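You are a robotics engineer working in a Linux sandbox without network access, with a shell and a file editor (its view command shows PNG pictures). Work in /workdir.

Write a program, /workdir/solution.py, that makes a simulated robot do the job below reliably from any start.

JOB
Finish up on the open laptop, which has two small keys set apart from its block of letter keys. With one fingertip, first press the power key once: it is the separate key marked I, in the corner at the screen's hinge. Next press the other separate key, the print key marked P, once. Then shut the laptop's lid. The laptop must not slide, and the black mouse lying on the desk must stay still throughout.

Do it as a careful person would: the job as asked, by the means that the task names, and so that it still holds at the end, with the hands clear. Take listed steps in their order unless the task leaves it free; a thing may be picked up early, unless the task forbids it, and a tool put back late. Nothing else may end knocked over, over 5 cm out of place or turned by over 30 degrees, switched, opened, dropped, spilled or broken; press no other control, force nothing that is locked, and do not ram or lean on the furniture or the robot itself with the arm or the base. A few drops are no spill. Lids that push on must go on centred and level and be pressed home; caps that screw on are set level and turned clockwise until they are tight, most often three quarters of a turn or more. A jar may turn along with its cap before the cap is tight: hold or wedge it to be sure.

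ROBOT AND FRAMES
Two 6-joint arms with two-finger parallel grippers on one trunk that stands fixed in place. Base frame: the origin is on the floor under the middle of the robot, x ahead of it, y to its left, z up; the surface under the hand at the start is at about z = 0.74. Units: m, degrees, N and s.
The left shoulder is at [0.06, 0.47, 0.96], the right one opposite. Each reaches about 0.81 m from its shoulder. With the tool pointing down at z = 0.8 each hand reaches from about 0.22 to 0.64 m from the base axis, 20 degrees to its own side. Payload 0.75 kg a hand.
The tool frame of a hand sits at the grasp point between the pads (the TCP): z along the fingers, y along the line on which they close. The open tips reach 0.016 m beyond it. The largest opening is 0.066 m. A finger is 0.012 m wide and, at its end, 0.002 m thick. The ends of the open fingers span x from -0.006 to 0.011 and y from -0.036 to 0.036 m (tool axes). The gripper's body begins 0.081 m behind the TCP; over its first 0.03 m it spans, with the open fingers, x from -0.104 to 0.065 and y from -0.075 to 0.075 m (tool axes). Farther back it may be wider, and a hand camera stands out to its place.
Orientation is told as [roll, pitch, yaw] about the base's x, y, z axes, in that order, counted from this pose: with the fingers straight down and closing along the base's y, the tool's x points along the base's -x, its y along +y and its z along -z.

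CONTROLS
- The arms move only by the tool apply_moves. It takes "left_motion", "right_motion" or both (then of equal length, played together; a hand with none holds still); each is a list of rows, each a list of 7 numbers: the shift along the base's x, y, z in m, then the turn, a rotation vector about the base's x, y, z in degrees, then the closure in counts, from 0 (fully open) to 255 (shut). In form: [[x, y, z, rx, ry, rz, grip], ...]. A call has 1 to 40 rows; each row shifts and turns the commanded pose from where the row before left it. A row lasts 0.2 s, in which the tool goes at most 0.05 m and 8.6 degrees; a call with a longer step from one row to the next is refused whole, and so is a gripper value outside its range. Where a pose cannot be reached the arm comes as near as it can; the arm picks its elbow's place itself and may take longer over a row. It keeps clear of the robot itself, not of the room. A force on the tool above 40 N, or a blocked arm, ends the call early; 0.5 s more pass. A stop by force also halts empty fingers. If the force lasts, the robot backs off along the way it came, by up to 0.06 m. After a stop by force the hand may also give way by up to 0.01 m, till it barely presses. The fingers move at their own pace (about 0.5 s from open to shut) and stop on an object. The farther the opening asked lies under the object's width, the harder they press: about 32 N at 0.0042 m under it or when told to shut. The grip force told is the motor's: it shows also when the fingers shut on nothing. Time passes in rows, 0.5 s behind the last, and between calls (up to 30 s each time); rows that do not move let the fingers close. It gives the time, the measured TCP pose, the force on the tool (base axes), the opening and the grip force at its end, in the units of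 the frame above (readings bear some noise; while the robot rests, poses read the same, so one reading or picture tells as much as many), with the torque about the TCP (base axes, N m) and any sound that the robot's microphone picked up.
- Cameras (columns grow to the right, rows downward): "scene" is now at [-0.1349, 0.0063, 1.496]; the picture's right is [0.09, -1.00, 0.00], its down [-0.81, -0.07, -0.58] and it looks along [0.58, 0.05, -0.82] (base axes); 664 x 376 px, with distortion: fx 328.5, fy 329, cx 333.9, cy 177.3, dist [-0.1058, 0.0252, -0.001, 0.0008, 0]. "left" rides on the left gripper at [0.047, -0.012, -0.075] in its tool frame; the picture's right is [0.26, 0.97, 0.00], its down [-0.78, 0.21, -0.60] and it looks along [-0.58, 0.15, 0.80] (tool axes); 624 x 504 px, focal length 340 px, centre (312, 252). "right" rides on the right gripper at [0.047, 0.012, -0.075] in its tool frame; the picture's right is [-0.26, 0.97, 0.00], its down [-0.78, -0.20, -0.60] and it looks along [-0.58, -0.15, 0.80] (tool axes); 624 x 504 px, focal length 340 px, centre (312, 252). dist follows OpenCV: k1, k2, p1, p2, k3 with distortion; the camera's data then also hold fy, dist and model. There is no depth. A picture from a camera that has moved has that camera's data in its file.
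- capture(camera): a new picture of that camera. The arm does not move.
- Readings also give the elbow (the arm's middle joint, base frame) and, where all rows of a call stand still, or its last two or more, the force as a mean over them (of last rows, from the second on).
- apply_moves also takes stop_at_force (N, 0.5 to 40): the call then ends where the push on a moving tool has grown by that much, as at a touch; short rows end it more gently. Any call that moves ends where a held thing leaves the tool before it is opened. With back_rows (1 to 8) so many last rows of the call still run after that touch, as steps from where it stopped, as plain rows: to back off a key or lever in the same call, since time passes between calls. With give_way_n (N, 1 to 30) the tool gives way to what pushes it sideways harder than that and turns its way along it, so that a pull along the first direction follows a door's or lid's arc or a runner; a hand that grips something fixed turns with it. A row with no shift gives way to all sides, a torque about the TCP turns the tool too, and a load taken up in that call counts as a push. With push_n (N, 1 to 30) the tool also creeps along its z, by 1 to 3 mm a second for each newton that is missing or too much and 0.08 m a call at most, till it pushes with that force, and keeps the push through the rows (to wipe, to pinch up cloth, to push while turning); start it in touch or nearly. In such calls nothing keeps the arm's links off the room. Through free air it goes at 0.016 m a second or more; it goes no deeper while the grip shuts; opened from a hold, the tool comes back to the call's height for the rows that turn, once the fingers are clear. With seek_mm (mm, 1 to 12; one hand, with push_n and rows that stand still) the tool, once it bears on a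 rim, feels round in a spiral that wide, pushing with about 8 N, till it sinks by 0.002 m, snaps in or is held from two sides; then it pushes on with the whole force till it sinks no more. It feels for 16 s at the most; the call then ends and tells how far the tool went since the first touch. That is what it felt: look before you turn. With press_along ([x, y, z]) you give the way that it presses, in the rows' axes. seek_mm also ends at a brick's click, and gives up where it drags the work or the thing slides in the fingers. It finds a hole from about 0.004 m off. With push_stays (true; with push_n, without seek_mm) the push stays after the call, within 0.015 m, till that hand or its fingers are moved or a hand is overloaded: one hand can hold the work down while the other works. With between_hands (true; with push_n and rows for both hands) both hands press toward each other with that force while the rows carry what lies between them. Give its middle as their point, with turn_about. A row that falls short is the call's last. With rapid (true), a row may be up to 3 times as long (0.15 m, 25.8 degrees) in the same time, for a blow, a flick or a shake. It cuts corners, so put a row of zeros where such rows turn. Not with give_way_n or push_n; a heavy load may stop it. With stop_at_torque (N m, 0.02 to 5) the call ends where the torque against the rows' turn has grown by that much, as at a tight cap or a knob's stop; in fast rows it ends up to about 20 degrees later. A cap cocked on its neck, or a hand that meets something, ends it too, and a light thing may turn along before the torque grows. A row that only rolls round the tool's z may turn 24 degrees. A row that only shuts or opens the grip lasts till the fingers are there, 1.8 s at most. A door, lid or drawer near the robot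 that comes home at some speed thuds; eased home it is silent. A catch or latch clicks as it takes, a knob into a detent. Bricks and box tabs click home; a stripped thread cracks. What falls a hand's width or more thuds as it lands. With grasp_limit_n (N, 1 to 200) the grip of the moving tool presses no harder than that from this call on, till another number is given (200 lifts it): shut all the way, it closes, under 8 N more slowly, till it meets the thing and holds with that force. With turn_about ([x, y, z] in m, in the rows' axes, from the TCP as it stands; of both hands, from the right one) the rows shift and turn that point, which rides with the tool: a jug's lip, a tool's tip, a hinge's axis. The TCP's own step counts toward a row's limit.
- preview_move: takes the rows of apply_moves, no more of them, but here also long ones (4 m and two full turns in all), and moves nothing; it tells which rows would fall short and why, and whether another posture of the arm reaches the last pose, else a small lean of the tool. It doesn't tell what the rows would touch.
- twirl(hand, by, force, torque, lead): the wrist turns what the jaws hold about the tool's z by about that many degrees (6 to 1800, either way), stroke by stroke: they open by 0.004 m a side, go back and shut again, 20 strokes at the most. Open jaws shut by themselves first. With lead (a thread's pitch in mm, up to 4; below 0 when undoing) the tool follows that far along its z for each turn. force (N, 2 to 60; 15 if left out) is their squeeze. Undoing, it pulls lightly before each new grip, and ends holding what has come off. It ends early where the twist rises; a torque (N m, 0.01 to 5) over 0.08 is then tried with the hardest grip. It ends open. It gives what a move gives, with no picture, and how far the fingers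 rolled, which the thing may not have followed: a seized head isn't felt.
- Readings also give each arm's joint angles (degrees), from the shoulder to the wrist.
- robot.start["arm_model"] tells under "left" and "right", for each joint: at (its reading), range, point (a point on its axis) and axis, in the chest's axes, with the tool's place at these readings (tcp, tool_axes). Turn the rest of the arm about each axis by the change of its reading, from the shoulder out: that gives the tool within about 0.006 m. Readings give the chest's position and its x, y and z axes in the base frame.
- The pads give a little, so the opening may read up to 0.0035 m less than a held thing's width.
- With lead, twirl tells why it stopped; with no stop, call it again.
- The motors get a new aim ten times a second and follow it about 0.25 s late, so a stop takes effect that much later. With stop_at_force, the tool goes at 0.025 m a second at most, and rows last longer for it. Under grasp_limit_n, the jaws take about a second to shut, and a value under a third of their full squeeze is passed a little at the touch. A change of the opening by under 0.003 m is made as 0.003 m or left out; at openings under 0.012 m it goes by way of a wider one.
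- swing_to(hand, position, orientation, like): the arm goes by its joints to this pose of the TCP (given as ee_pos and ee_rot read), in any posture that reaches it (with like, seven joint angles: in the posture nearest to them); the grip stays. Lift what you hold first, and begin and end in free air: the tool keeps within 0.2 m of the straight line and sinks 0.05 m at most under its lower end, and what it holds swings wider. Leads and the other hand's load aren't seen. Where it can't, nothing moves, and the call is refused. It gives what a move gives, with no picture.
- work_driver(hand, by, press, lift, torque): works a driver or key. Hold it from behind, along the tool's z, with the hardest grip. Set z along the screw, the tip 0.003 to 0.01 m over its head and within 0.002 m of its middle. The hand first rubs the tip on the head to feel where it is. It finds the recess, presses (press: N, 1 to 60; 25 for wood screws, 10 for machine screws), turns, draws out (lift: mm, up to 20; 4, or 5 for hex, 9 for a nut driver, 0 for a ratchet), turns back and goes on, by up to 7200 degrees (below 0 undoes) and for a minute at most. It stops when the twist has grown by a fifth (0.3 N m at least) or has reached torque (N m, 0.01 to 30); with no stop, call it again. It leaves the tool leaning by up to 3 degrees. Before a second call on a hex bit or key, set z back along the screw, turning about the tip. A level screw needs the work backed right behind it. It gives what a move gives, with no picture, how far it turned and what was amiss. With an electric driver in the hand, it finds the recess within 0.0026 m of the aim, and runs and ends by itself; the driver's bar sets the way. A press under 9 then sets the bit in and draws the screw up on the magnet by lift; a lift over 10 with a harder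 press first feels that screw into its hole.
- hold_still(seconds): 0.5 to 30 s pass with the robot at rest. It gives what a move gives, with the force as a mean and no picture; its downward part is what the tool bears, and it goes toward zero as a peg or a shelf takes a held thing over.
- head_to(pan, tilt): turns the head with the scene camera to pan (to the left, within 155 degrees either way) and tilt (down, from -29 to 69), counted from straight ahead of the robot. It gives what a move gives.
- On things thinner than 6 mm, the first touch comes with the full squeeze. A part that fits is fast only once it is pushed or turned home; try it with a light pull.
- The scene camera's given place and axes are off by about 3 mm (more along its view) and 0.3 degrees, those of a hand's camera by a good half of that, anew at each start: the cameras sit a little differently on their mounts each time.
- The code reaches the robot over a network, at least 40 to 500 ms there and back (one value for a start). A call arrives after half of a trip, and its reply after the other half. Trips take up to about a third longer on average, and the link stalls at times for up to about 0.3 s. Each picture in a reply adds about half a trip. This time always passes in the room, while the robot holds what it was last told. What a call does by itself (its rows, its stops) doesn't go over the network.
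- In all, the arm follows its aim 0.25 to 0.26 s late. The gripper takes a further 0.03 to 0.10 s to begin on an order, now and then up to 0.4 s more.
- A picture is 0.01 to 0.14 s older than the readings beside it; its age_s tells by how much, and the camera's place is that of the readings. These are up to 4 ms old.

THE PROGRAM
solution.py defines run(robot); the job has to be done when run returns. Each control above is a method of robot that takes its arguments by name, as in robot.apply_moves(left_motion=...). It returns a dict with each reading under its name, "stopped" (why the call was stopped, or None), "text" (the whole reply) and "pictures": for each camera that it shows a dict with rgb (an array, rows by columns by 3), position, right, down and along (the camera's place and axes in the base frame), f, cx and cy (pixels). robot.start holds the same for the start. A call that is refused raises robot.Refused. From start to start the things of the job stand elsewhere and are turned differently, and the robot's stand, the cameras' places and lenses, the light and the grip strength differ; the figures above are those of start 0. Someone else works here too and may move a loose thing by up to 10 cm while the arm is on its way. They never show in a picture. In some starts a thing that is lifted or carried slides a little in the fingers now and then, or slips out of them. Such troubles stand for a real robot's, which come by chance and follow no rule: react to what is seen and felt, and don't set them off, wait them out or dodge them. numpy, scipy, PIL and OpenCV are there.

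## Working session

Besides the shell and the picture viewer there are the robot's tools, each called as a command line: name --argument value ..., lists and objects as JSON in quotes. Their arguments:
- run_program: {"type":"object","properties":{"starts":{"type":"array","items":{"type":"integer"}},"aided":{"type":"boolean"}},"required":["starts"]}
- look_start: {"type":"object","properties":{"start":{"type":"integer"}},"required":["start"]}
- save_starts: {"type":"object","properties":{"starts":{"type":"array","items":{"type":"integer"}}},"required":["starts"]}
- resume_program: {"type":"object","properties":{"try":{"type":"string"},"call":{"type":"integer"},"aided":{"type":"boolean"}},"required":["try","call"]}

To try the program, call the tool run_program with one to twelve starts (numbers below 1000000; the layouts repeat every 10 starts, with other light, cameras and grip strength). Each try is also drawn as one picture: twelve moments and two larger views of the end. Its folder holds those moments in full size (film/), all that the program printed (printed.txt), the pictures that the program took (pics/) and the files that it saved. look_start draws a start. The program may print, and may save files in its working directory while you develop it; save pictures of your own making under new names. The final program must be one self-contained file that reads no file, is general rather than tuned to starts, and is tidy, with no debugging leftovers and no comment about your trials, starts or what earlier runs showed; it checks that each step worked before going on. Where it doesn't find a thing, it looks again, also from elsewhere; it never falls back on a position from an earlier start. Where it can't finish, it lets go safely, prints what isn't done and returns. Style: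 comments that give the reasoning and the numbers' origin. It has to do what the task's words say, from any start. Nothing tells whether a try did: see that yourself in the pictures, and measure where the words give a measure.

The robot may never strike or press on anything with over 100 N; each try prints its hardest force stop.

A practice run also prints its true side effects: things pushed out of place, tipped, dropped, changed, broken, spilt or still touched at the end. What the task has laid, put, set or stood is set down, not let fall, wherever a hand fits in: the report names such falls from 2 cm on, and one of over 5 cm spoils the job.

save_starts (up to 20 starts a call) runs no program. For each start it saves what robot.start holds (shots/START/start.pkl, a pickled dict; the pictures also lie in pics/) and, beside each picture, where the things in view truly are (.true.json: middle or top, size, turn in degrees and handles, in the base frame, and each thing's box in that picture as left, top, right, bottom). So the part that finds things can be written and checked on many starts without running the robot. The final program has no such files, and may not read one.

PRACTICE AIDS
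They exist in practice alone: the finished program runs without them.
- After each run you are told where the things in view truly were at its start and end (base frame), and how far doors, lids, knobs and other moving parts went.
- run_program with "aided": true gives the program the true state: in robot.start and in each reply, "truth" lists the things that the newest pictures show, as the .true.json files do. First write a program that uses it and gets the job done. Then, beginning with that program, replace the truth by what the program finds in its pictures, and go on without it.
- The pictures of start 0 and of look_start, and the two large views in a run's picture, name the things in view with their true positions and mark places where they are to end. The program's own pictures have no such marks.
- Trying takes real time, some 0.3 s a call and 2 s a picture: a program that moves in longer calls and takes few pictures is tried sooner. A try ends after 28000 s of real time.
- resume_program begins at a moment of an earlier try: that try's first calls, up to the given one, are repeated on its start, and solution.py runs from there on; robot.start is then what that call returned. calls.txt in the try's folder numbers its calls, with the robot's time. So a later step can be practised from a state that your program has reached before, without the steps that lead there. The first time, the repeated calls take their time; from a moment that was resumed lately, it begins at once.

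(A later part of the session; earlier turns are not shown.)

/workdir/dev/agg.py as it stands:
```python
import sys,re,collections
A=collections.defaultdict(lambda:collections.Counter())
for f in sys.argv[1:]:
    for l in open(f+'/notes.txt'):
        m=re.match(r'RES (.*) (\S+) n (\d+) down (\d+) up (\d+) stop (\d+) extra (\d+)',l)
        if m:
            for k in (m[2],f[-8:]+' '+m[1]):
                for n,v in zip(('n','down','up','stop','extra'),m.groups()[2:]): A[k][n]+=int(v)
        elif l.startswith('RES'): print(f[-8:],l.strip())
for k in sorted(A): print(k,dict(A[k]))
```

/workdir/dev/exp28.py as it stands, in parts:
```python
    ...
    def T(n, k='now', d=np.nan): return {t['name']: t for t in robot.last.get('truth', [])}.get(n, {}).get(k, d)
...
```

View /workdir/dev/t.png

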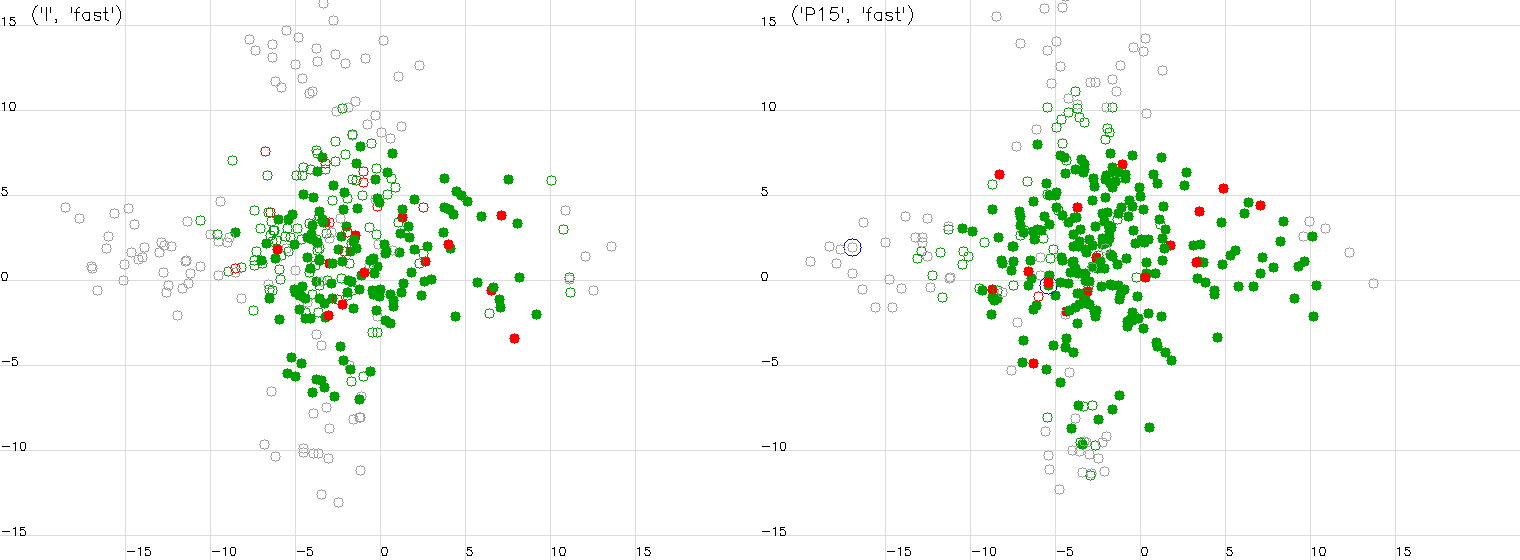

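```bash
cd /workdir && python - <<'E'
import glob,numpy as np
np.set_printoptions(precision=1,suppress=True,linewidth=200)
A=[]
for f in sorted(glob.glob('runs/028_*')):
    R=[l.split()[1:] for l in open(f+'/notes.txt') if l.startswith('DAT')]
    D=np.array([[r[0]=='I']+[float(v) for v in r[2:]] for r in R],float)
    # cols: I x0 y0 z0 x y z deep c u stop l0 l1
    s=''
    for k in (1,0):
        d=D[D[:,0]==k]; on=d[:,8]>0
        s+=f" | n {on.sum()} dbl {(d[:,8]+d[:,9]>1).sum()} up {int(d[:,9].sum())} z0 {d[:,3].mean():.1f} zon {d[on,6].mean():.1f} zoff {d[~on,6].mean():.1f} deep {np.nanmean(d[on,7]):.1f} dxy {(d[:,4:6]-d[:,1:3]).mean(0)}"
    print(f[-8:],s)
    ok=D[:,11]<104.5
    print('    ',' '.join(f"{int(c+u)}:{l1-l0:.1f}" for c,u,l0,l1 in D[ok][:,[8,9,11,12]]))
    A.append(D)
D=np.vstack(A)
print(D[D[:,8]+D[:,9]>1])
E
```

```text
8_start0  | n 20 dbl 2 up 0 z0 8.9 zon -5.5 zoff -4.0 deep 2.8 dxy [-2.9 -2.9] | n 22 dbl 0 up 0 z0 7.9 zon -5.5 zoff -5.7 deep 2.9 dxy [-3.1 -3.2]
     1:0.5 0:0.0 1:0.0 0:0.0 1:0.5 0:0.0 1:0.3 1:0.5 1:0.4 1:0.0 2:0.1 0:0.1 1:1.5 0:0.1 1:0.8
8_start1  | n 22 dbl 1 up 0 z0 9.0 zon -5.5 zoff -4.5 deep 3.0 dxy [-3.2 -3.3] | n 22 dbl 2 up 0 z0 7.6 zon -5.9 zoff -6.1 deep 3.0 dxy [-3.  -3.8]
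     1:0.2 0:0.1 1:0.0 0:0.0 1:0.3 0:0.0 1:0.2 1:0.3 1:0.4 1:0.5 1:0.3 1:0.1 1:0.4 0:0.0 1:0.8 0:0.1 1:0.3 1:0.2 1:0.1
_start14  | n 18 dbl 3 up 0 z0 10.9 zon -5.3 zoff -2.5 deep 3.0 dxy [-4.1 -2.7] | n 21 dbl 2 up 0 z0 9.3 zon -5.2 zoff -3.4 deep 2.8 dxy [-4.  -3.1]
     2:0.6 1:0.0 1:0.5 0:0.0 0:0.0 0:0.1 1:0.8 1:0.3 1:0.3 1:1.5 0:0.0 0:0.1 2:0.3
_start18  | n 20 dbl 3 up 1 z0 10.3 zon -4.8 zoff -3.6 deep 2.6 dxy [-1.9 -4.2] | n 25 dbl 1 up 0 z0 10.8 zon -5.2 zoff -5.7 deep 2.8 dxy [-2.1 -4.7]
     1:0.1 1:1.6 1:0.7 0:0.0 0:0.9 0:0.0 1:0.7 1:0.6
8_start2  | n 19 dbl 0 up 0 z0 5.0 zon -5.4 zoff -5.5 deep 2.9 dxy [-2.7 -2.2] | n 25 dbl 3 up 0 z0 4.5 zon -5.4 zoff -5.7 deep 2.9 dxy [-2.7 -2.5]
     1:0.1 0:0.0 1:0.3 0:0.0 1:-0.2 1:0.2 1:0.8 1:0.5 1:0.7 1:0.3 1:0.4 0:-0.3 1:0.4 0:0.0 1:0.7 1:0.2 1:0.6
8_start3  | n 23 dbl 3 up 0 z0 7.9 zon -5.1 zoff -5.2 deep 2.9 dxy [-2.3 -4. ] | n 24 dbl 1 up 0 z0 6.5 zon -5.5 zoff -5.9 deep 2.9 dxy [-2.2 -3.9]
     2:0.3 1:0.4 1:0.5 0:0.0 1:0.1 0:0.0 1:0.2 2:0.8 1:0.7 1:0.5 1:0.8 1:0.0 1:0.4
8_start4  | n 15 dbl 3 up 0 z0 10.2 zon -5.4 zoff -3.3 deep 3.0 dxy [-3.9 -2.8] | n 21 dbl 0 up 2 z0 10.0 zon -5.6 zoff -3.5 deep 3.0 dxy [-4.3 -3.5]
     1:0.6 0:0.0 2:0.5 0:0.0 0:0.0 0:0.1 2:0.3 1:0.3 1:0.5 0:0.4 1:1.3 0:0.0 1:0.1 0:0.1 0:0.6
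8_start5  | n 17 dbl 0 up 0 z0 8.2 zon -5.2 zoff -4.4 deep 2.8 dxy [-1.6 -3.9] | n 25 dbl 0 up 0 z0 7.7 zon -5.3 zoff -5.1 deep 2.7 dxy [-1.5 -4.3]
     1:0.2 0:0.0 1:0.0 1:0.1 1:0.3 0:0.0 1:0.5 0:0.8 1:0.0 0:0.5 1:0.2 0:0.0 1:0.5 0:0.0 0:0.6 0:-0.1 0:-0.2 1:0.1 1:0.1 1:0.7 1:0.6
8_start6  | n 20 dbl 3 up 0 z0 6.5 zon -5.3 zoff -5.5 deep 2.9 dxy [-2.4 -3.6] | n 22 dbl 4 up 0 z0 4.8 zon -5.5 zoff -5.5 deep 3.0 dxy [-2.1 -3.3]
     1:0.3 0:-0.1 1:0.5 0:0.1 1:0.2 0:-0.1 2:1.8 2:0.4 2:0.2 1:0.7 0:0.2 0:0.0 1:0.3
8_start7  | n 22 dbl 4 up 1 z0 7.4 zon -4.8 zoff -4.9 deep 3.0 dxy [-2.1 -3.1] | n 27 dbl 1 up 0 z0 5.6 zon -5.1 zoff -5.1 deep 2.9 dxy [-1.9 -2.9]
     1:0.5 1:0.1 1:0.7 0:0.0 2:0.4 0:0.0 1:1.1 2:1.0 1:0.1 1:0.9
8_start8  | n 23 dbl 3 up 1 z0 11.2 zon -5.1 zoff -3.3 deep 2.8 dxy [-2.1 -4.6] | n 21 dbl 3 up 0 z0 10.1 zon -5.5 zoff -4.5 deep 2.9 dxy [-2.1 -4.5]
     1:0.3 1:0.5 1:0.6 1:0.0 0:0.0 2:0.5 1:0.8 1:0.4 1:0.2 1:0.4 0:0.0 2:0.9
8_start9  | n 21 dbl 0 up 0 z0 8.0 zon -5.2 zoff -5.1 deep 2.9 dxy [-2.3 -3.3] | n 23 dbl 1 up 0 z0 7.2 zon -5.5 zoff -5.3 deep 2.9 dxy [-2.3 -3.3]
     1:0.0 1:0.4 1:0.2 1:0.0 1:0.5 0:0.0 1:0.1 0:0.2 1:0.0 1:0.1 0:0.5 1:0.0 1:0.2 0:0.0 1:1.4 0:0.0 1:0.0 0:0.0 1:0.3 1:0.8
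[[  1.   -4.9   5.6   1.6  -6.5   4.   -6.    nan   2.    0.    0.  102.4 102.5]
 [  1.    0.8   6.    0.2  -0.2   4.3  -5.6   nan   2.    0.    0.  105.  104.9]
 [  1.   -1.7   2.7   0.1  -3.    1.   -5.6   3.    2.    0.    0.  105.  105. ]
 [  0.    3.    3.5   4.    1.8   2.   -6.    3.    2.    0.    0.  105.  105. ]
 [  0.   -1.8   4.4   1.3  -2.6   1.4  -6.3   3.    2.    0.    0.  105.  105. ]
 [  1.   -1.1   4.6   3.5  -3.2   3.4  -6.3   3.    2.    0.    0.  100.2 100.8]
 [  1.   -4.8   9.1   2.9  -6.8   7.6  -5.    nan   2.    0.    0.  104.4 104.7]
 [  1.    1.1   7.8   2.6  -1.    6.4  -5.4   nan   2.    0.    0.  105.  105. ]
 [  0.    8.4   5.7   2.2   7.1   4.4  -5.2   3.    2.    0.    0.  105.  105. ]
 [  0.   -6.3   0.9   1.5  -8.7  -0.6  -5.3   3.    2.    0.    0.  105.  105. ]
 [  1.    2.1   5.9   2.6   1.3   3.7  -4.9   3.    2.    0.    0.  104.8 104.9]
 [  1.   -0.5   1.8   3.1  -0.9   0.4  -4.8   3.    2.    0.    0.  105.  105. ]
 [  1.    0.9   9.3  19.9  -3.    3.4  -3.8   2.    2.    0.    0.  105.  105. ]
 [  0.   -0.5   6.2  19.5  -3.1  -0.7  -5.2   3.    2.    0.    0.  105.  105. ]
 [  0.   -5.4   8.7   2.6  -8.2   6.2  -5.9   3.    2.    0.    0.  105.  105. ]
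 [  0.   -4.6  -2.3   1.9  -6.3  -4.9  -5.3   3.    2.    0.    0.  105.  105. ]
 [  0.    7.8   7.7   4.8   4.9   5.4  -5.5   3.    2.    0.    0.  105.  105. ]
 [  1.    0.2   4.4   2.2  -1.4   2.6  -6.7   3.    2.    0.    0.  100.1 100.4]
 [  1.    9.4  -0.8   3.8   7.9  -3.5  -4.9   3.    2.    0.    0.  101.6 102.4]
 [  1.   -1.9   0.8   1.   -2.5  -1.1  -4.6   nan   2.    0.    0.  104.9 105. ]
 [  0.   -5.2   2.4  -0.1  -6.6   0.5  -5.5   3.    2.    0.    0.  105.  105. ]
 [  1.   -5.    2.5   0.7  -6.    1.8  -5.5   3.    2.    0.    0.  100.8 101.3]
 [  1.   -2.8   8.2  -0.6  -3.2   6.9  -4.9   nan   2.    0.    0.  101.4 101.7]
 [  1.    4.9   2.6   2.2   4.    2.1  -5.8   3.    2.    0.    0.  105.  104.8]
 [  1.   -0.5   1.8   2.7  -2.2  -1.4  -5.9   3.    2.    0.    0.  101.  102.8]
 [  1.    8.2   1.1   2.6   6.5  -0.6  -5.2   3.    2.    0.    0.  102.8 103.2]
 [  1.   -6.7   3.3   1.1  -8.5   0.7  -6.    nan   2.    0.    0.  103.2 103.4]
 [  0.    4.3   1.8  -0.7   3.3   1.   -4.9   3.    2.    0.    0.  105.  105. ]
 [  0.   -2.7   1.3   0.1  -3.3  -0.9  -5.9   3.    2.    0.    0.  104.8 105. ]
 [  0.   -3.7   1.    0.8  -4.3  -1.9  -6.    3.    2.    0.    0.  105.  105. ]
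 [  0.   -2.8   6.5  -1.   -3.7   4.3  -6.    3.    2.    0.    0.  105.  105. ]
 [  1.    3.2  10.2  21.   -1.9   2.8  -4.7   nan   2.    0.    0.  101.4 101.8]
 [  1.    8.2   5.3   3.2   7.2   3.8  -4.8   3.    2.    0.    0.  102.9 103.9]
 [  1.   -1.1   3.4   0.6  -2.1   1.6  -4.8   nan   2.    0.    0.  105.  105. ]
 [  1.   -1.    6.2   0.2  -1.    5.7  -4.7   nan   2.    0.    0.  105.  104.9]
 [  0.    4.3   4.6   1.1   3.5   4.   -5.1   3.    2.    0.    0.  105.  105. ]
 [  1.    3.4   6.3   2.    2.6   4.2  -5.3   nan   2.    0.    0.  101.4 101.9]
 [  1.   -1.8  -0.2   1.9  -3.   -2.1  -4.9   3.    2.    0.    0.  103.7 104.6]
 [  1.    5.    5.4  15.2   2.7   1.1  -5.2   2.9   2.    0.    0.  105.  105. ]
 [  0.    3.8   8.6  21.4   0.3   0.2  -5.1   3.    2.    0.    0.  105.  105. ]
 [  0.   -4.5   1.7   0.8  -5.4  -0.1  -5.6   3.    2.    0.    0.  105.  105. ]
 [  0.   -0.2   9.1   4.1  -1.1   6.8  -6.2   3.    2.    0.    0.  105.  105. ]
 [  0.   -1.5   5.1  19.6  -6.   -0.9  -5.2   2.7   2.    0.    0.  105.  105. ]]
```

```bash
cd /workdir && ls runs | cut -c1-3 | uniq -c | tr '\n' ' '; ls dev; for r in 012 013 014 015 016 017 018 019 020 021 024 025 026; do d=$(ls -d runs/${r}_* | head -1); echo "== $d"; grep -n -E "^(PLAN|VARIANTS|POSES|S =|[A-Z]+ *= *\(.*dict|    \[?\(.*dict)" $d/solution.py | cut -c1-330 | head -8; done
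```

```text
      1 002       1 003       1 004       3 006       2 007       1 008       1 009       1 010       2 011       2 012       3 013       2 014       2 015       2 016       1 017       1 018       1 019       1 020       6 021       3 022       3 023      12 024       6 025       4 026       4 027      12 028 agg.py
avg.py
ba.py
comp.py
comp_006_start0.npy
comp_006_start4.npy
comp_006_start8.npy
comp_007_start1.npy
comp_007_start2.npy
creep.py
exp11.py
exp14.py
exp17.py
exp18.py
exp19.py
exp20.py
exp21.py
exp22.py
exp24.py
exp25.py
exp26.py
exp27.py
exp28.py
exp3.py
exp5.py
exp6.py
exp7.py
exp9.py
expbase.py
expbase2.py
fing.py
k2.py
kin.py
lib.py
m_left.png
m_right.png
m_scene.png
main.py
main_old.py
mk.py
mont.py
n.sh
o.py
plot.py
rect.py
replay.py
scenes.pkl
sheet.py
sing.py
st.py
st2.py
t.png
t1.py
t2.py
t3.py
t4.py
tips.py
tr.py
v.py
vis.py
wrap.py
z.py
== runs/012_start1
== runs/013_start1
== runs/014_start1
554:VARIANTS = [('mid9', simple(0.009, 0.003)), ('slow9', simple(0.009, 0.001)), ('fast9', simple(0.009, 0.007)), ('creep', simple(0.004, 0.001, 0.0015))]
== runs/015_start1
582:VARIANTS = [('mid9', mid, {}), ('creep', simple(0.003, 0.002, 0.0015), {}), ('cart', cart(0.009, 0.003), dict(cart=1)),
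== runs/016_start1
577:VARIANTS = [('tap14h_A', tap(0.014, [1, 1]), A), ('tap14h_B', tap(0.014, [1, 1]), B), ('tap22_A', tap(0.022, [1]), A), ('tap22_B', tap(0.022, [1]), B),
== runs/017_start1
561:VARIANTS = [('P', None, {}), ('I', None, dict(key='I'))]
== runs/018_start1
564:VARIANTS = [(f'r{r} p{p} y{y}', None, dict(rot=[r, p, y], dx=0.006 * (p > 0) + 0.003 * (p == 0))) for r, p, y in
566:VARIANTS += [('shut r0 p0', None, dict(rot=[0,0,0], grip=255, dx=0.003)), ('shut r0 p-25', None, dict(rot=[0,-25,0], grip=255)), ('shut r-15 p-25', None, dict(rot=[-15,-25,0], grip=255, finger=-1))]
== runs/019_start1
570:VARIANTS = [('touch', None, {}), ('bottom', None, {})]
== runs/020_start1
578:VARIANTS = [('A', None, {}), ('R', None, dict(rot=[25,-8,12]))]
== runs/021_start1
576:PLAN = [[('A', q(0.007), {})], [('shutvert', q(0.007), dict(rot=[0,0,0], grip=255, dx=0.003))], [('pitch+15', q(0.007), dict(rot=[12,15,12], dx=0.006))],
== runs/024_start1
664:S = dict(slow=(0.003, slow(0.007)))
665:PLAN = [[(str(o), dict(strokes=S, blocks=2, count=15, **o))] for o in (
== runs/025_start1
665:S = {f'g{g}o{o}': (g / 1000, fast(o / 1000)) for g in (5, 15, 30) for o in (6, 10, 15)}
666:PLAN = [[(k, dict(strokes=S, blocks=30, count=9, key=k))] for k in 'IPIPIP']
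== runs/026_start13
673:S = dict(slow=(0.003, slow(0.007)), fast=(0.005, fast(0.008)))
674:PLAN = [[(str(l), dict(strokes=S, blocks=6, count=12, key='I', load=l))] for l in
```

```bash
cd /workdir && grep -h -E "dlid" runs/024_*/notes.txt runs/025_*/notes.txt runs/026_*/notes.txt | cut -c1-140 | head -40; python dev/agg.py runs/024_* | cut -c1-150 | head -40
```

```text
RES    {} at [ 1.8 -1.2 -5.3] sd [0.9 1.  0.2] dlid 0.63
RES    {'rot': [25, -25, 12]} at [ 2.1 -3.2 -5.2] sd [2.1 1.5 0.5] dlid 0.31
RES    {'rot': [12, -25, 30]} at [ 3.1 -3.1 -4.4] sd [1.  0.8 0.2] dlid 1.00
RES    {'off': [-3, 0]} at [ 4.7  1.1 -4.1] sd [1.3 0.7 0.2] dlid 1.07
RES    {'rot': [25, -8, 5]} at [ 3.5  1.5 -5.5] sd [1.3 1.1 0.3] dlid 0.52
RES    {'rot': [12, -25, -20]} at nan sd nan dlid -1.00
RES    {'off': [0, 3]} at [ 2.7 -2.8 -5.1] sd [1.1 2.6 0.3] dlid 0.63
RES    {'rot': [12, -12, 12]} at [ 1.1 -4.  -5.2] sd [2.2 2.3 0.2] dlid 0.63
RES    {'rot': [35, -25, 0]} at nan sd nan dlid -1.00
RES    {'rot': [20, -35, 12]} at [ 1.2 -0.9 -4.5] sd [0.7 0.6 0.7] dlid 1.30
RES    {'off': [0, -3]} at [ 3.5 -1.1 -5. ] sd [1.8 1.6 0.2] dlid 1.08
RES    {'off': [3, 0]} at [ 4.3 -1.6 -5.1] sd [1.5 1.8 0.4] dlid 0.63
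RES    I at [ 0.3 -0.8 -5.5] sd [1.1 1.8 0.5] dlid 0.02
RES    P at [-1.2 -0.6 -5. ] sd [1.7 1.9 0.8] dlid 0.37
RES    P at [-1.2 -0.1 -5.4] sd [1.2 1.4 0.6] dlid 0.18
RES    I at [ 1.  -2.4 -5.3] sd [1.2 1.2 0.5] dlid 0.06
RES    P at [-1.3 -0.8 -5.2] sd [1.3 2.2 0.6] dlid 0.38
RES    I at [ 2.1 -1.7 -5.2] sd [1.6 1.7 0.5] dlid 0.08
RES    (-0.1, 0.125, 0.018) at [ 0.6 -1.2 -4.7] sd [1.8 1.  0.4] dlid 0.43 n=8 (105.0, [0.325, -0.194, 0.76], [0.383, 0.074, 0.751])
RES    (-0.1, 0.125, 0.006) at [ 0.8 -2.2 -5.4] sd [1.  1.6 0.4] dlid 0.25 n=17 (105.0, [0.322, -0.184, 0.76], [0.381, 0.079, 0.751])
RES    (-0.04, 0.125, 0.018) at [ 0.5 -2.1 -4.7] sd [2.  1.5 0.3] dlid 0.50 n=7 (105.0, [0.313, -0.194, 0.76], [0.382, 0.072, 0.751])
4_start1 RES    {} at [ 1.8 -1.2 -5.3] sd [0.9 1.  0.2] dlid 0.63
_start11 RES    {'rot': [25, -25, 12]} at [ 2.1 -3.2 -5.2] sd [2.1 1.5 0.5] dlid 0.31
_start13 RES {'rot': [12, -25, 30]} hover failed the keys are not where they were last seen
_start13 RES    {'rot': [12, -25, 30]} at [ 3.1 -3.1 -4.4] sd [1.  0.8 0.2] dlid 1.00
_start15 RES    {'off': [-3, 0]} at [ 4.7  1.1 -4.1] sd [1.3 0.7 0.2] dlid 1.07
_start21 RES    {'rot': [25, -8, 5]} at [ 3.5  1.5 -5.5] sd [1.3 1.1 0.3] dlid 0.52
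_start23 RES {'rot': [12, -25, -20]} hover failed the keys are not where they were last seen
_start23 RES {'rot': [12, -25, -20]} hover failed the keys are not where they were last seen
_start23 RES    {'rot': [12, -25, -20]} at nan sd nan dlid -1.00
_start25 RES    {'off': [0, 3]} at [ 2.7 -2.8 -5.1] sd [1.1 2.6 0.3] dlid 0.63
4_start3 RES    {'rot': [12, -12, 12]} at [ 1.1 -4.  -5.2] sd [2.2 2.3 0.2] dlid 0.63
_start31 RES {'rot': [35, -25, 0]} hover failed the fingertip does not come to rest over the key
_start31 RES {'rot': [35, -25, 0]} hover failed the fingertip does not come to rest over the key
_start31 RES    {'rot': [35, -25, 0]} at nan sd nan dlid -1.00
_start33 RES    {'rot': [20, -35, 12]} at [ 1.2 -0.9 -4.5] sd [0.7 0.6 0.7] dlid 1.30
_start35 RES    {'off': [0, -3]} at [ 3.5 -1.1 -5. ] sd [1.8 1.6 0.2] dlid 1.08
4_start5 RES    {'off': [3, 0]} at [ 4.3 -1.6 -5.1] sd [1.5 1.8 0.4] dlid 0.63
4_start1 {} {'n': 19, 'down': 4, 'up': 0, 'stop': 1, 'extra': 0}
4_start3 {'rot': [12, -12, 12]} {'n': 29, 'down': 10, 'up': 0, 'stop': 1, 'extra': 1}
4_start5 {'off': [3, 0]} {'n': 30, 'down': 7, 'up': 0, 'stop': 0, 'extra': 1}
_start11 {'rot': [25, -25, 12]} {'n': 30, 'down': 10, 'up': 1, 'stop': 0, 'extra': 0}
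_start13 {'rot': [12, -25, 30]} {'n': 15, 'down': 4, 'up': 0, 'stop': 0, 'extra': 0}
_start15 {'off': [-3, 0]} {'n': 16, 'down': 3, 'up': 0, 'stop': 1, 'extra': 0}
_start21 {'rot': [25, -8, 5]} {'n': 30, 'down': 5, 'up': 0, 'stop': 0, 'extra': 0}
_start23 {'rot': [12, -25, -20]} {'n': 0, 'down': 0, 'up': 0, 'stop': 0, 'extra': 0}
_start25 {'off': [0, 3]} {'n': 30, 'down': 8, 'up': 0, 'stop': 0, 'extra': 0}
_start31 {'rot': [35, -25, 0]} {'n': 0, 'down': 0, 'up': 0, 'stop': 0, 'extra': 0}
_start33 {'rot': [20, -35, 12]} {'n': 26, 'down': 12, 'up': 0, 'stop': 1, 'extra': 0}
_start35 {'off': [0, -3]} {'n': 28, 'down': 9, 'up': 0, 'stop': 1, 'extra': 1}
slow {'n': 253, 'down': 72, 'up': 1, 'stop': 5, 'extra': 3}
```

```bash
cd /workdir && sed -n '564,566p' runs/018_start1/solution.py | cut -c1-300; grep -h -E "RES" runs/018_*/notes.txt runs/019_*/notes.txt runs/020_*/notes.txt runs/021_*/notes.txt | cut -c1-260 | head -60; sed -n '576,580p' runs/021_start1/solution.py | cut -c1-400
```

```text
VARIANTS = [(f'r{r} p{p} y{y}', None, dict(rot=[r, p, y], dx=0.006 * (p > 0) + 0.003 * (p == 0))) for r, p, y in
  [(12,-25,12),(12,-35,12),(12,-12,12),(12,0,12),(12,15,12),(24,-25,12),(24,-10,12),(24,10,12),(35,-22,0),(35,0,0),(8,-25,0),(12,-25,35)]]
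VARIANTS += [('shut r0 p0', None, dict(rot=[0,0,0], grip=255, dx=0.003)), ('shut r0 p-25', None, dict(rot=[0,-25,0], grip=255)), ('shut r-15 p-25', None, dict(rot=[-15,-25,0], grip=255, finger=-1))]
RES r12 p0 y12       touch -3.7 at [-2.3 -0.2] c1 | key 3.0 clicks 0 dlid 0.2 | key 3.0 clicks 0 dlid 0.1 lid 100.80
RES r35 p-22 y0      touch -5.6 at [-25. -21.] c0 | key -0.0 clicks 0 dlid 0.1 | key -0.0 clicks 0 dlid 0.2 lid 102.10
RES touch 0.0 0.0 0.0 0.0 1.1 0.5 0.2 0.2 0.5 0.5 0.1 0.0 1.6 1.0!! 1.5 0.9 0.5 0.4 0.3 1.5 0.3 0.4 1.3 0.5 0.8 0.2 0.6 0.6 0.7 0.3 1.4 1.1! 0.5 0.8 0.7 0.5 dlid 4.80 [-0.3  3.8 -2.6]
RES bottom 1.8 1.5 1.8 1.9 1.9 1.6 1.8 1.9 1.8 1.4 1.6 1.7 1.6 1.4 1.8 1.5 1.6 1.4 1.8 1.6! 1.9 2.0 2.1! 2.0 2.2 1.9 2.1 2.0 2.1 1.9 2.0 2.3 2.2 2.2! 1.1 1.8 1.9! 1.7 1.9 1.6 1.8 2.2 2.3 1.9 2.1 2.7 2.5 2.0! dlid 0.00 [ 0.2  0.6 -5.4]
RES A hover 0.0 0.0 0.0 0.0 0.0 0.0
RES A cycle 0.0 0.0 0.0 0.0 0.0 0.0 0.0 0.0 0.0 0.0 0.0 0.4(+0.2) hold 0.8 1.0 1.3 press 2.7!(+0.1) hold 3.0 3.0 unload 3.0 up 0.0 back 0.0
RES A cycle 0.0 0.0 0.0 0.0 0.0 0.1 0.4 hold 0.9(+0.1) 1.2 1.4 press 3.0! hold 3.0 3.0 unload 3.0(+0.1) up 0.0 back 0.0
RES A cycle 0.0 0.0 0.0 0.0 0.1 0.4 hold 0.8 1.1 1.3(+0.1) press 3.0! hold 3.0 3.0 unload 3.0(+0.4) up 0.0 back 0.0
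RES A cycle 0.0 0.0 0.0 0.0 0.6!(+0.1) hold 1.1 1.2(+0.1) 1.4 press 3.0!(+0.1) hold 3.0 3.0 unload 3.0 up 0.0 back 0.0
RES R hover 0.0 0.0 0.0 0.0 0.0 0.0
RES R cycle 0.0 0.0 0.0 0.0 0.0 0.0 0.0 0.0 0.0 0.0 0.0 0.1 hold 0.5 0.8(+0.1) 1.0 press 2.6!(+0.2) hold 3.0 3.0(+0.1) unload 2.8 up 0.0 back 0.0
RES R cycle 0.0 0.0 0.0 0.0 0.0 0.0 1.0 hold 1.2 1.4 1.6 press 3.0!(+0.1) hold 3.0 3.0 unload 3.0 up 0.0 back 0.0
RES R cycle 0.0 0.0 0.0 0.0 0.0(+0.1) 0.2 0.8 hold 1.3 1.6 1.9! press 3.0 hold 3.0(+0.1) 3.0 unload 3.0 up 0.0(+0.1) back 0.0
RES R cycle 0.0 0.0 0.0 0.0 0.0 0.4 hold 1.0 1.4 1.6 press 3.0!(+0.2) hold 3.0 3.0(+0.1) unload 2.6 up 0.0(+0.1) back 0.0
RES A {'n': 24, 'multi': 0, 'up': 0, 'miss': 0} dlid 0.37 n=12 111111111111111111111111 at [-0.1 -0.2 -5.8] 3.00 mouse [0.464, -0.174, 0.76]
RES shutvert {'n': 24, 'multi': 14, 'up': 0, 'miss': 0} dlid 0.36 n=12 212221212121112112221222 at [-4.3 -1.1 -5.6] 3.00 mouse [0.461, -0.175, 0.76]
RES shut_left {'n': 24, 'multi': 2, 'up': 0, 'miss': 0} dlid 0.35 n=11 112111111111112111111111 at [-0.8 -4.3 -5.7] 3.00 mouse [0.312, -0.187, 0.76]
RES pitch+15 {'n': 24, 'multi': 2, 'up': 0, 'miss': 0} dlid 0.39 n=11 111111111111111111111221 at [ 0.4 -0.8 -5.1] 3.00 mouse [0.46, -0.177, 0.76]
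RES pitch-38 {'n': 24, 'multi': 2, 'up': 0, 'miss': 0} dlid 0.73 n=6 111111111112211111111111 at [ 1.5 -0.2 -5.5] 3.00 mouse [0.315, -0.188, 0.76]
RES roll30 {'n': 23, 'multi': 1, 'up': 0, 'miss': 0} dlid 0.53 n=8 11111111111112111STOP111111 at [ 1.3  0.5 -4.7] 3.00 mouse [0.466, -0.172, 0.76]
PLAN = [[('A', q(0.007), {})], [('shutvert', q(0.007), dict(rot=[0,0,0], grip=255, dx=0.003))], [('pitch+15', q(0.007), dict(rot=[12,15,12], dx=0.006))],
  [('roll30', q(0.007), dict(rot=[30,-15,5]))], [('pitch-38', q(0.007), dict(rot=[10,-38,5]))], [('shut_left', q(0.007), dict(rot=[-15,-25,0], grip=255, finger=-1))]]


# ---- development wrapper
```

```bash
cd /workdir && python dev/agg.py runs/025_* | grep -v RES | cut -c1-150; python dev/agg.py runs/026_* | grep -v RES | cut -c1-150; python -c "import mujoco; print(mujoco.__version__)"; pip list 2>/dev/null | head -40; nproc
```

```text
5_start1 I {'n': 263, 'down': 20, 'up': 3, 'stop': 2, 'extra': 12}
5_start2 P {'n': 242, 'down': 9, 'up': 0, 'stop': 6, 'extra': 1}
5_start3 I {'n': 262, 'down': 33, 'up': 0, 'stop': 1, 'extra': 5}
5_start4 P {'n': 256, 'down': 22, 'up': 2, 'stop': 2, 'extra': 22}
5_start8 I {'n': 261, 'down': 47, 'up': 1, 'stop': 0, 'extra': 19}
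_start14 P {'n': 259, 'down': 23, 'up': 2, 'stop': 4, 'extra': 22}
g15o10 {'n': 173, 'down': 12, 'up': 0, 'stop': 1, 'extra': 0}
g15o15 {'n': 172, 'down': 22, 'up': 0, 'stop': 4, 'extra': 0}
g15o6 {'n': 173, 'down': 19, 'up': 2, 'stop': 0, 'extra': 14}
g30o10 {'n': 171, 'down': 25, 'up': 2, 'stop': 2, 'extra': 4}
g30o15 {'n': 171, 'down': 21, 'up': 0, 'stop': 3, 'extra': 1}
g30o6 {'n': 169, 'down': 5, 'up': 4, 'stop': 0, 'extra': 55}
g5o10 {'n': 172, 'down': 16, 'up': 0, 'stop': 2, 'extra': 0}
g5o15 {'n': 172, 'down': 15, 'up': 0, 'stop': 3, 'extra': 0}
g5o6 {'n': 170, 'down': 19, 'up': 0, 'stop': 0, 'extra': 7}
6_start3 (-0.1, 0.125, 0.006) {'n': 72, 'down': 7, 'up': 0, 'stop': 0, 'extra': 0}
_start13 (-0.1, 0.125, 0.018) {'n': 72, 'down': 15, 'up': 0, 'stop': 0, 'extra': 0}
_start33 (-0.04, 0.125, 0.018) {'n': 63, 'down': 8, 'up': 0, 'stop': 1, 'extra': 0}
fast {'n': 103, 'down': 9, 'up': 0, 'stop': 0, 'extra': 0}
slow {'n': 104, 'down': 21, 'up': 0, 'stop': 1, 'extra': 0}
3.10.0
2
```

```bash
cd /workdir && mkdir -p dev/toy && cat > dev/toy/col.py <<'E'
import mujoco, numpy as np, sys
from scipy.spatial.transform import Rotation as Ro
rng=np.random.default_rng(0)
V=np.array([[x,y,z] for z,xs,ys in ((0,(-.002,.008),(0,.002)),(-.021,(-.011,.0105),(0,.016)),(-.09,(-.02,.02),(0,.03))) for x in xs for y in ys])
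def build(kind,flags):
    g={'box':'<geom type="box" size=".006 .001 .012" pos="0 .001 -.012"/>','mesh':'<geom type="mesh" mesh="f"/>'}[kind[0]]
    k={'box':'<geom type="box" size=".007 .007 .003" pos="0 0 -.003"/>','cyl':'<geom type="cylinder" size=".007 .003" pos="0 0 -.003"/>'}[kind[1]]
    return mujoco.MjModel.from_xml_string(f'''<mujoco><option><flag {flags}/></option><asset><mesh name="f" vertex="{' '.join(map(str,V.ravel()))}"/></asset>
    <worldbody><body pos=".47 -.07 .762"><joint type="slide"/>{k}</body><body><freejoint/>{g}</body></worldbody></mujoco>''')
B=np.array([[x,y,z] for x in(-.006,.006) for y in (0,.002) for z in (0,-.024)])
for kind in (('box','box'),('mesh','box'),('box','cyl'),('mesh','cyl')):
  for flags in ('multiccd="enable"','multiccd="disable"','nativeccd="disable"'):
    m=build(kind,flags); d=mujoco.MjData(m); bad=miss=0; N=40000; worst=0
    for i in range(N):
        R=Ro.from_euler('xyz',np.array([12,-25,12])+rng.normal(0,2,3),degrees=True).as_matrix()@np.diag([1,-1,-1.])
        P=(B if kind[0]=='box' else V)@R.T; low=P[P[:,2].argmin()]
        pen=10**rng.uniform(-6,-3.3)
        d.qpos[1:4]=np.array([.47,-.07,.762])+[*rng.uniform(-.004,.004,2),-pen]-low; d.qpos[4:8]=Ro.from_matrix(R).as_quat()[[3,0,1,2]]
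        mujoco.mj_kinematics(m,d); mujoco.mj_collision(m,d)
        if d.ncon==0: miss+=pen>1e-5
        elif d.contact.dist.min()<-pen-2e-4: bad+=1; worst=min(worst,d.contact.dist.min())
    print(kind,flags,'bad',bad,'miss',miss,'worst',worst)
E
python dev/toy/col.py
```

```text
('box', 'box') multiccd="enable" bad 0 miss 0 worst 0
('box', 'box') multiccd="disable" bad 0 miss 0 worst 0
('box', 'box') nativeccd="disable" bad 0 miss 0 worst 0
('mesh', 'box') multiccd="enable" bad 0 miss 0 worst 0
('mesh', 'box') multiccd="disable" bad 0 miss 0 worst 0
('mesh', 'box') nativeccd="disable" bad 0 miss 0 worst 0
('box', 'cyl') multiccd="enable" bad 0 miss 0 worst 0
('box', 'cyl') multiccd="disable" bad 0 miss 0 worst 0
('box', 'cyl') nativeccd="disable" bad 0 miss 0 worst 0
('mesh', 'cyl') multiccd="enable" bad 0 miss 0 worst 0
('mesh', 'cyl') multiccd="disable" bad 0 miss 0 worst 0
('mesh', 'cyl') nativeccd="disable" bad 0 miss 0 worst 0
```

```bash
cd /workdir && cat > dev/toy/dyn.py <<'E'
import mujoco, numpy as np, sys, itertools
from scipy.spatial.transform import Rotation as Ro
V=np.array([[x,y,z] for z,xs,ys in ((0,(-.002,.008),(0,.002)),(-.021,(-.011,.0105),(0,.016)),(-.09,(-.02,.02),(0,.03))) for x in xs for y in ys])
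R=Ro.from_euler('xyz',[12,-25,12],degrees=True).as_matrix()@np.diag([1,-1,-1.])
P=V@R.T; low=P[P[:,2].argmin()]; Q=Ro.from_matrix(R).as_quat()[[3,0,1,2]]
def s(v): return ' '.join(map(str,v))
def build(mk=.002,k=300,c=0.5,dt=.002,cone='elliptic',imp=10,noslip=0,condim=4,mu=1.,ref=.004,integ='implicitfast',solimp='.95 .99 .001',it=100):
    return mujoco.MjModel.from_xml_string(f'''<mujoco><option timestep="{dt}" cone="{cone}" impratio="{imp}" noslip_iterations="{noslip}" integrator="{integ}" iterations="{it}"/>
<default><geom solref="{ref} 1" solimp="{solimp}"/></default>
<asset><mesh name="f" vertex="{s(V.ravel())}"/></asset><worldbody><geom type="box" size="1 1 .02" pos="0 0 -.02"/>
<body pos="0 -.08 .0015"><freejoint/><geom type="box" size=".15 .3 .0015" mass=".1"/></body>
<body pos="0 0 .011"><freejoint/><geom type="box" size=".122 .172 .008" mass="1.2"/>
 <body pos=".119 0 .013" euler="0 100 0"><joint name="lid" axis="0 1 0" frictionloss=".5" damping=".01"/><geom type="box" size=".12 .172 .003" pos="-.12 0 .003" mass=".4"/></body>
 <body pos=".092 -.15 .008"><joint name="key" type="slide" axis="0 0 -1" range="0 .003" stiffness="{k}" springref="-.001" damping="{c}" solreflimit="{ref} 1"/><geom type="box" size=".007 .007 .003" mass="{mk}"/></body></body>
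<body pos=".092 -.15 .025" gravcomp="1">{''.join(f'<joint name="{n}" type="slide" axis="{a}" armature="1" damping="60" frictionloss="5"/>' for n,a in zip('xyz',('1 0 0','0 1 0','0 0 1')))}
<geom type="mesh" mesh="f" pos="{s(-low)}" quat="{s(Q)}" mass=".3" condim="{condim}" friction="{mu} .005 .0005"/></body>
</worldbody><actuator><position joint="x" kp="750"/><position joint="y" kp="750"/><position joint="z" kp="750"/></actuator></mujoco>''')
def stroke(m,speed=.005,slant=(.3,.4),trace=False):
    d=mujoco.MjData(m); mujoco.mj_step(m,d,300); K=m.joint('key').qposadr[0]; Z=m.joint('z').qposadr[0]; L=m.joint('lid').qposadr[0]
    lead=0; acc=0; l0=d.qpos[L]; T=[]
    for i in range(int((0.013/speed+.6)/m.opt.timestep)):
        z=min(0.013,i*m.opt.timestep*speed); d.ctrl[:]=-np.array([slant[0]*z+.0066*(slant[0]>0),slant[1]*z+.0066*(slant[1]>0),z+.0066])
        mujoco.mj_step(m,d)
        lead=max(lead,d.qpos[K]-max(0,-d.qpos[Z]-.003)); acc=max(acc,np.linalg.norm(d.qacc[6:9])); T.append([d.qpos[K],-d.qpos[Z]-.003])
    return (lead*1e3,acc,np.degrees(d.qpos[L]-l0))+((np.array(T),) if trace else ())
if __name__=='__main__':
    for mk,c,cone,noslip,condim,mu in itertools.product((.0005,.003),(0,1),('elliptic','pyramidal'),(0,4),(3,6),(1,2)):
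        r=stroke(build(mk=mk,c=c,cone=cone,noslip=noslip,condim=condim,mu=mu))
        if r[0]>.4 or r[1]>3: print(mk,c,cone,noslip,condim,mu,np.round(r,2))
    print('done',np.round(r,2))
E
time python dev/toy/dyn.py
```

```text
0.0005 0 pyramidal 4 3 1 [0.   6.15 0.  ]
0.0005 0 pyramidal 4 3 2 [0.   6.15 0.03]
0.0005 0 pyramidal 4 6 1 [ 0.    6.29 -0.07]
0.0005 0 pyramidal 4 6 2 [ 0.    6.15 -0.1 ]
0.0005 1 pyramidal 0 3 1 [0.25 6.7  7.66]
0.0005 1 pyramidal 0 6 1 [0.26 6.65 7.67]
0.0005 1 pyramidal 4 3 1 [ 0.25  6.82 -0.01]
0.0005 1 pyramidal 4 3 2 [0.   6.15 0.03]
0.0005 1 pyramidal 4 6 1 [ 0.25  6.81 -0.02]
0.0005 1 pyramidal 4 6 2 [ 0.    6.15 -0.1 ]
0.003 0 pyramidal 4 3 1 [ 0.    6.15 -0.01]
0.003 0 pyramidal 4 3 2 [0.   6.15 0.02]
0.003 0 pyramidal 4 6 1 [ 0.    6.15 -0.1 ]
0.003 0 pyramidal 4 6 2 [ 0.    6.29 -0.09]
0.003 1 pyramidal 4 3 1 [ 0.    6.15 -0.01]
0.003 1 pyramidal 4 3 2 [0.   6.15 0.02]
0.003 1 pyramidal 4 6 1 [ 0.    6.15 -0.04]
0.003 1 pyramidal 4 6 2 [ 0.    6.29 -0.09]
done [ 0.    6.29 -0.09]
real	0m4.659s
user	0m4.788s
sys	0m0.051s
```

```bash
cd /workdir && cat > dev/toy/rs.py <<'E'
from dyn import *
import time
rng=np.random.default_rng(int(sys.argv[1])); t0=time.time(); n=0
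mujoco.set_mju_user_warning(lambda m:None)
while time.time()-t0<200:
    p=dict(mk=rng.choice([.0005,.001,.002,.005,.01]),k=rng.choice([100,200,400,800]),c=rng.choice([0,.1,.5,2,5]),dt=rng.choice([.001,.002,.004]),cone=rng.choice(['elliptic','pyramidal']),
      imp=rng.choice([1,10,100]),noslip=rng.choice([0,1,3,10]),condim=rng.choice([3,4,6]),mu=rng.choice([.7,1,1.5,2.5]),ref=rng.choice([.002,.004,.01,.02]),integ=rng.choice(['implicitfast','Euler']),
      solimp=rng.choice(['.9 .95 .001','.95 .99 .001','.99 .999 .001','.999 .9999 .001']),it=rng.choice([10,30,100]))
    if p['k']*p['dt']**2/(p['mk']+p['c']*p['dt'])>2: continue
    r=stroke(build(**p)); n+=1
    if r[0]>1.0 or r[1]>15: print(*p.values(),np.round(r,2))
print(n)
E
cd dev/toy && (python rs.py 1 > a.txt & python rs.py 2 > b.txt; wait); wc -l a.txt b.txt; tail -1 a.txt; head -50 a.txt
```

```text
  197 a.txt
  178 b.txt
  375 total
1647
0.005 800 2.0 0.002 pyramidal 10 1 3 1.0 0.01 Euler .999 .9999 .001 10 [ 0.28 34.47  0.22]
0.0005 800 2.0 0.004 pyramidal 10 10 4 1.5 0.004 implicitfast .95 .99 .001 100 [2.8  9.32 0.28]
0.002 800 2.0 0.002 elliptic 100 0 4 1.5 0.004 Euler .99 .999 .001 10 [11.07 53.07  8.88]
0.0005 400 0.1 0.001 elliptic 100 3 3 1.0 0.01 implicitfast .999 .9999 .001 10 [ 252.9  2533.39  -10.95]
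0.002 200 0.5 0.001 elliptic 10 3 6 0.7 0.004 Euler .999 .9999 .001 10 [ 0.4  35.75  0.47]
0.001 400 5.0 0.004 elliptic 100 3 4 0.7 0.01 implicitfast .999 .9999 .001 10 [2.23072400e+04 1.81413974e+08 2.89300000e+01]
0.005 400 0.5 0.004 pyramidal 100 1 3 1.0 0.01 implicitfast .999 .9999 .001 100 [ 0.   23.51 -2.14]
0.001 800 2.0 0.004 pyramidal 100 0 6 1.0 0.004 implicitfast .999 .9999 .001 10 [6.97899000e+03 1.74646086e+07 2.10400000e+01]
0.001 800 0.5 0.001 elliptic 100 10 6 1.0 0.002 Euler .999 .9999 .001 10 [  14.55 9225.61 -102.81]
0.0005 200 0.1 0.002 elliptic 1 10 3 1.5 0.02 implicitfast .999 .9999 .001 100 [2.19 5.7  0.01]
0.0005 100 0.0 0.002 pyramidal 10 10 4 1.0 0.002 implicitfast .999 .9999 .001 10 [  24.53 2043.78  -39.27]
0.0005 100 0.5 0.004 pyramidal 100 10 3 2.5 0.004 implicitfast .999 .9999 .001 30 [ 0.26 41.74 -1.57]
0.001 800 5.0 0.001 elliptic 100 10 3 0.7 0.02 Euler .999 .9999 .001 10 [  18.81 6183.84   23.82]
0.0005 400 0.0 0.001 elliptic 100 10 4 2.5 0.02 implicitfast .999 .9999 .001 100 [1.9  5.69 0.01]
0.002 200 2.0 0.001 elliptic 100 10 3 2.5 0.02 implicitfast .999 .9999 .001 10 [  1.02 297.37   6.42]
0.01 100 2.0 0.001 pyramidal 100 10 6 2.5 0.02 Euler .999 .9999 .001 10 [  1.17 955.99  -0.  ]
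0.01 800 0.1 0.004 pyramidal 100 3 6 1.5 0.02 Euler .999 .9999 .001 10 [9.60703961e+07 1.24363690e+09 6.37700000e+01]
0.0005 800 0.1 0.001 pyramidal 100 1 3 1.5 0.004 implicitfast .999 .9999 .001 10 [ 323.09 5203.84  255.76]
0.001 200 0.1 0.002 pyramidal 100 10 4 1.5 0.004 implicitfast .99 .999 .001 30 [ 1.000e-02  2.386e+01 -3.370e+00]
0.0005 100 0.1 0.004 elliptic 100 1 4 2.5 0.01 implicitfast .99 .999 .001 100 [1.05 0.35 0.12]
0.001 100 5.0 0.004 pyramidal 100 0 4 2.5 0.01 Euler .999 .9999 .001 10 [  6.3  519.    -1.81]
0.01 800 5.0 0.001 pyramidal 10 10 4 1.5 0.002 implicitfast .999 .9999 .001 30 [ 0.   40.01 -4.02]
0.01 400 2.0 0.004 elliptic 100 0 6 1.5 0.004 implicitfast .999 .9999 .001 10 [4.84236152e+06 9.92528439e+07 5.72200000e+01]
0.001 100 2.0 0.002 pyramidal 100 3 6 1.5 0.01 Euler .99 .999 .001 10 [2.8840e+01 8.2849e+02 1.5000e-01]
0.01 800 2.0 0.002 pyramidal 100 10 4 0.7 0.01 Euler .99 .999 .001 10 [3.68381e+03 2.97664e+04 3.00000e-02]
0.002 200 0.0 0.004 pyramidal 100 10 6 1.0 0.01 implicitfast .99 .999 .001 100 [ 0.   18.29 -2.93]
0.005 800 2.0 0.001 elliptic 100 1 3 1.5 0.002 Euler .999 .9999 .001 10 [ 2.30753650e+05  2.05910442e+07 -2.84000000e+00]
0.002 800 5.0 0.004 elliptic 10 3 4 1.5 0.02 Euler .999 .9999 .001 10 [9.880e+00 5.914e+01 1.000e-02]
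0.002 800 2.0 0.004 pyramidal 100 10 3 0.7 0.01 Euler .99 .999 .001 30 [ 0.59 17.8  -0.94]
0.01 400 2.0 0.004 pyramidal 100 3 4 2.5 0.004 implicitfast .999 .9999 .001 10 [  5.88 323.65  37.34]
0.005 800 0.5 0.004 elliptic 10 0 4 1.5 0.02 Euler .99 .999 .001 100 [ 1.44 12.57  8.38]
0.0005 800 0.1 0.001 elliptic 100 0 6 1.0 0.02 Euler .999 .9999 .001 100 [180.29  90.75  20.9 ]
0.0005 400 0.0 0.001 pyramidal 100 0 6 0.7 0.01 Euler .95 .99 .001 100 [ 1.2  20.76  7.38]
0.002 800 0.1 0.002 pyramidal 100 0 3 1.0 0.01 Euler .999 .9999 .001 10 [ 22.89 245.36  82.52]
0.001 400 0.0 0.002 elliptic 10 3 6 1.0 0.02 implicitfast .999 .9999 .001 30 [1.34 7.52 0.44]
0.002 200 2.0 0.001 elliptic 100 0 6 2.5 0.002 Euler .999 .9999 .001 10 [ 4.54768300e+04  6.26184585e+06 -4.40000000e-01]
0.0005 400 5.0 0.001 pyramidal 100 3 3 2.5 0.002 implicitfast .99 .999 .001 10 [ 0.06 39.02 -2.21]
0.0005 100 0.1 0.004 elliptic 10 10 6 1.5 0.02 Euler .95 .99 .001 10 [ 1.17  0.36 -0.  ]
0.002 800 5.0 0.001 pyramidal 10 10 3 1.5 0.01 implicitfast .999 .9999 .001 10 [  19.12 8266.8   -15.09]
0.0005 400 5.0 0.002 pyramidal 100 3 3 2.5 0.002 implicitfast .999 .9999 .001 10 [  18.08 2030.7  -100.43]
0.001 100 0.0 0.004 pyramidal 100 1 4 0.7 0.02 Euler .999 .9999 .001 10 [ 966.86  743.29 -997.87]
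0.0005 100 0.1 0.004 pyramidal 1 1 6 2.5 0.02 Euler .99 .999 .001 30 [ 1.88  0.14 -0.22]
0.001 100 0.1 0.004 pyramidal 10 10 3 1.0 0.002 implicitfast .999 .9999 .001 10 [ 2.43638e+03  1.68990e+02 -1.26000e+00]
0.002 400 0.5 0.004 pyramidal 100 1 6 1.0 0.01 implicitfast .999 .9999 .001 30 [ 1.44 19.29 -1.09]
0.002 100 0.5 0.004 elliptic 10 10 3 1.5 0.002 implicitfast .999 .9999 .001 10 [  38.86 1813.19   72.4 ]
0.005 800 2.0 0.002 pyramidal 100 3 4 1.5 0.002 Euler .999 .9999 .001 30 [ 1.000e-02  2.855e+01 -3.340e+00]
0.01 400 5.0 0.004 pyramidal 10 0 6 0.7 0.004 Euler .999 .9999 .001 10 [1.00570e+02 4.75107e+03 2.03000e+00]
0.005 800 0.5 0.004 elliptic 10 1 3 1.0 0.002 Euler .999 .9999 .001 100 [ 4.66 45.6   0.65]
0.01 200 2.0 0.001 elliptic 100 10 3 0.7 0.02 Euler .999 .9999 .001 10 [ 116.63 2094.08  -18.93]
0.002 200 0.5 0.002 elliptic 100 1 6 1.0 0.02 implicitfast .999 .9999 .001 10 [ 224.73  960.   -102.63]
```

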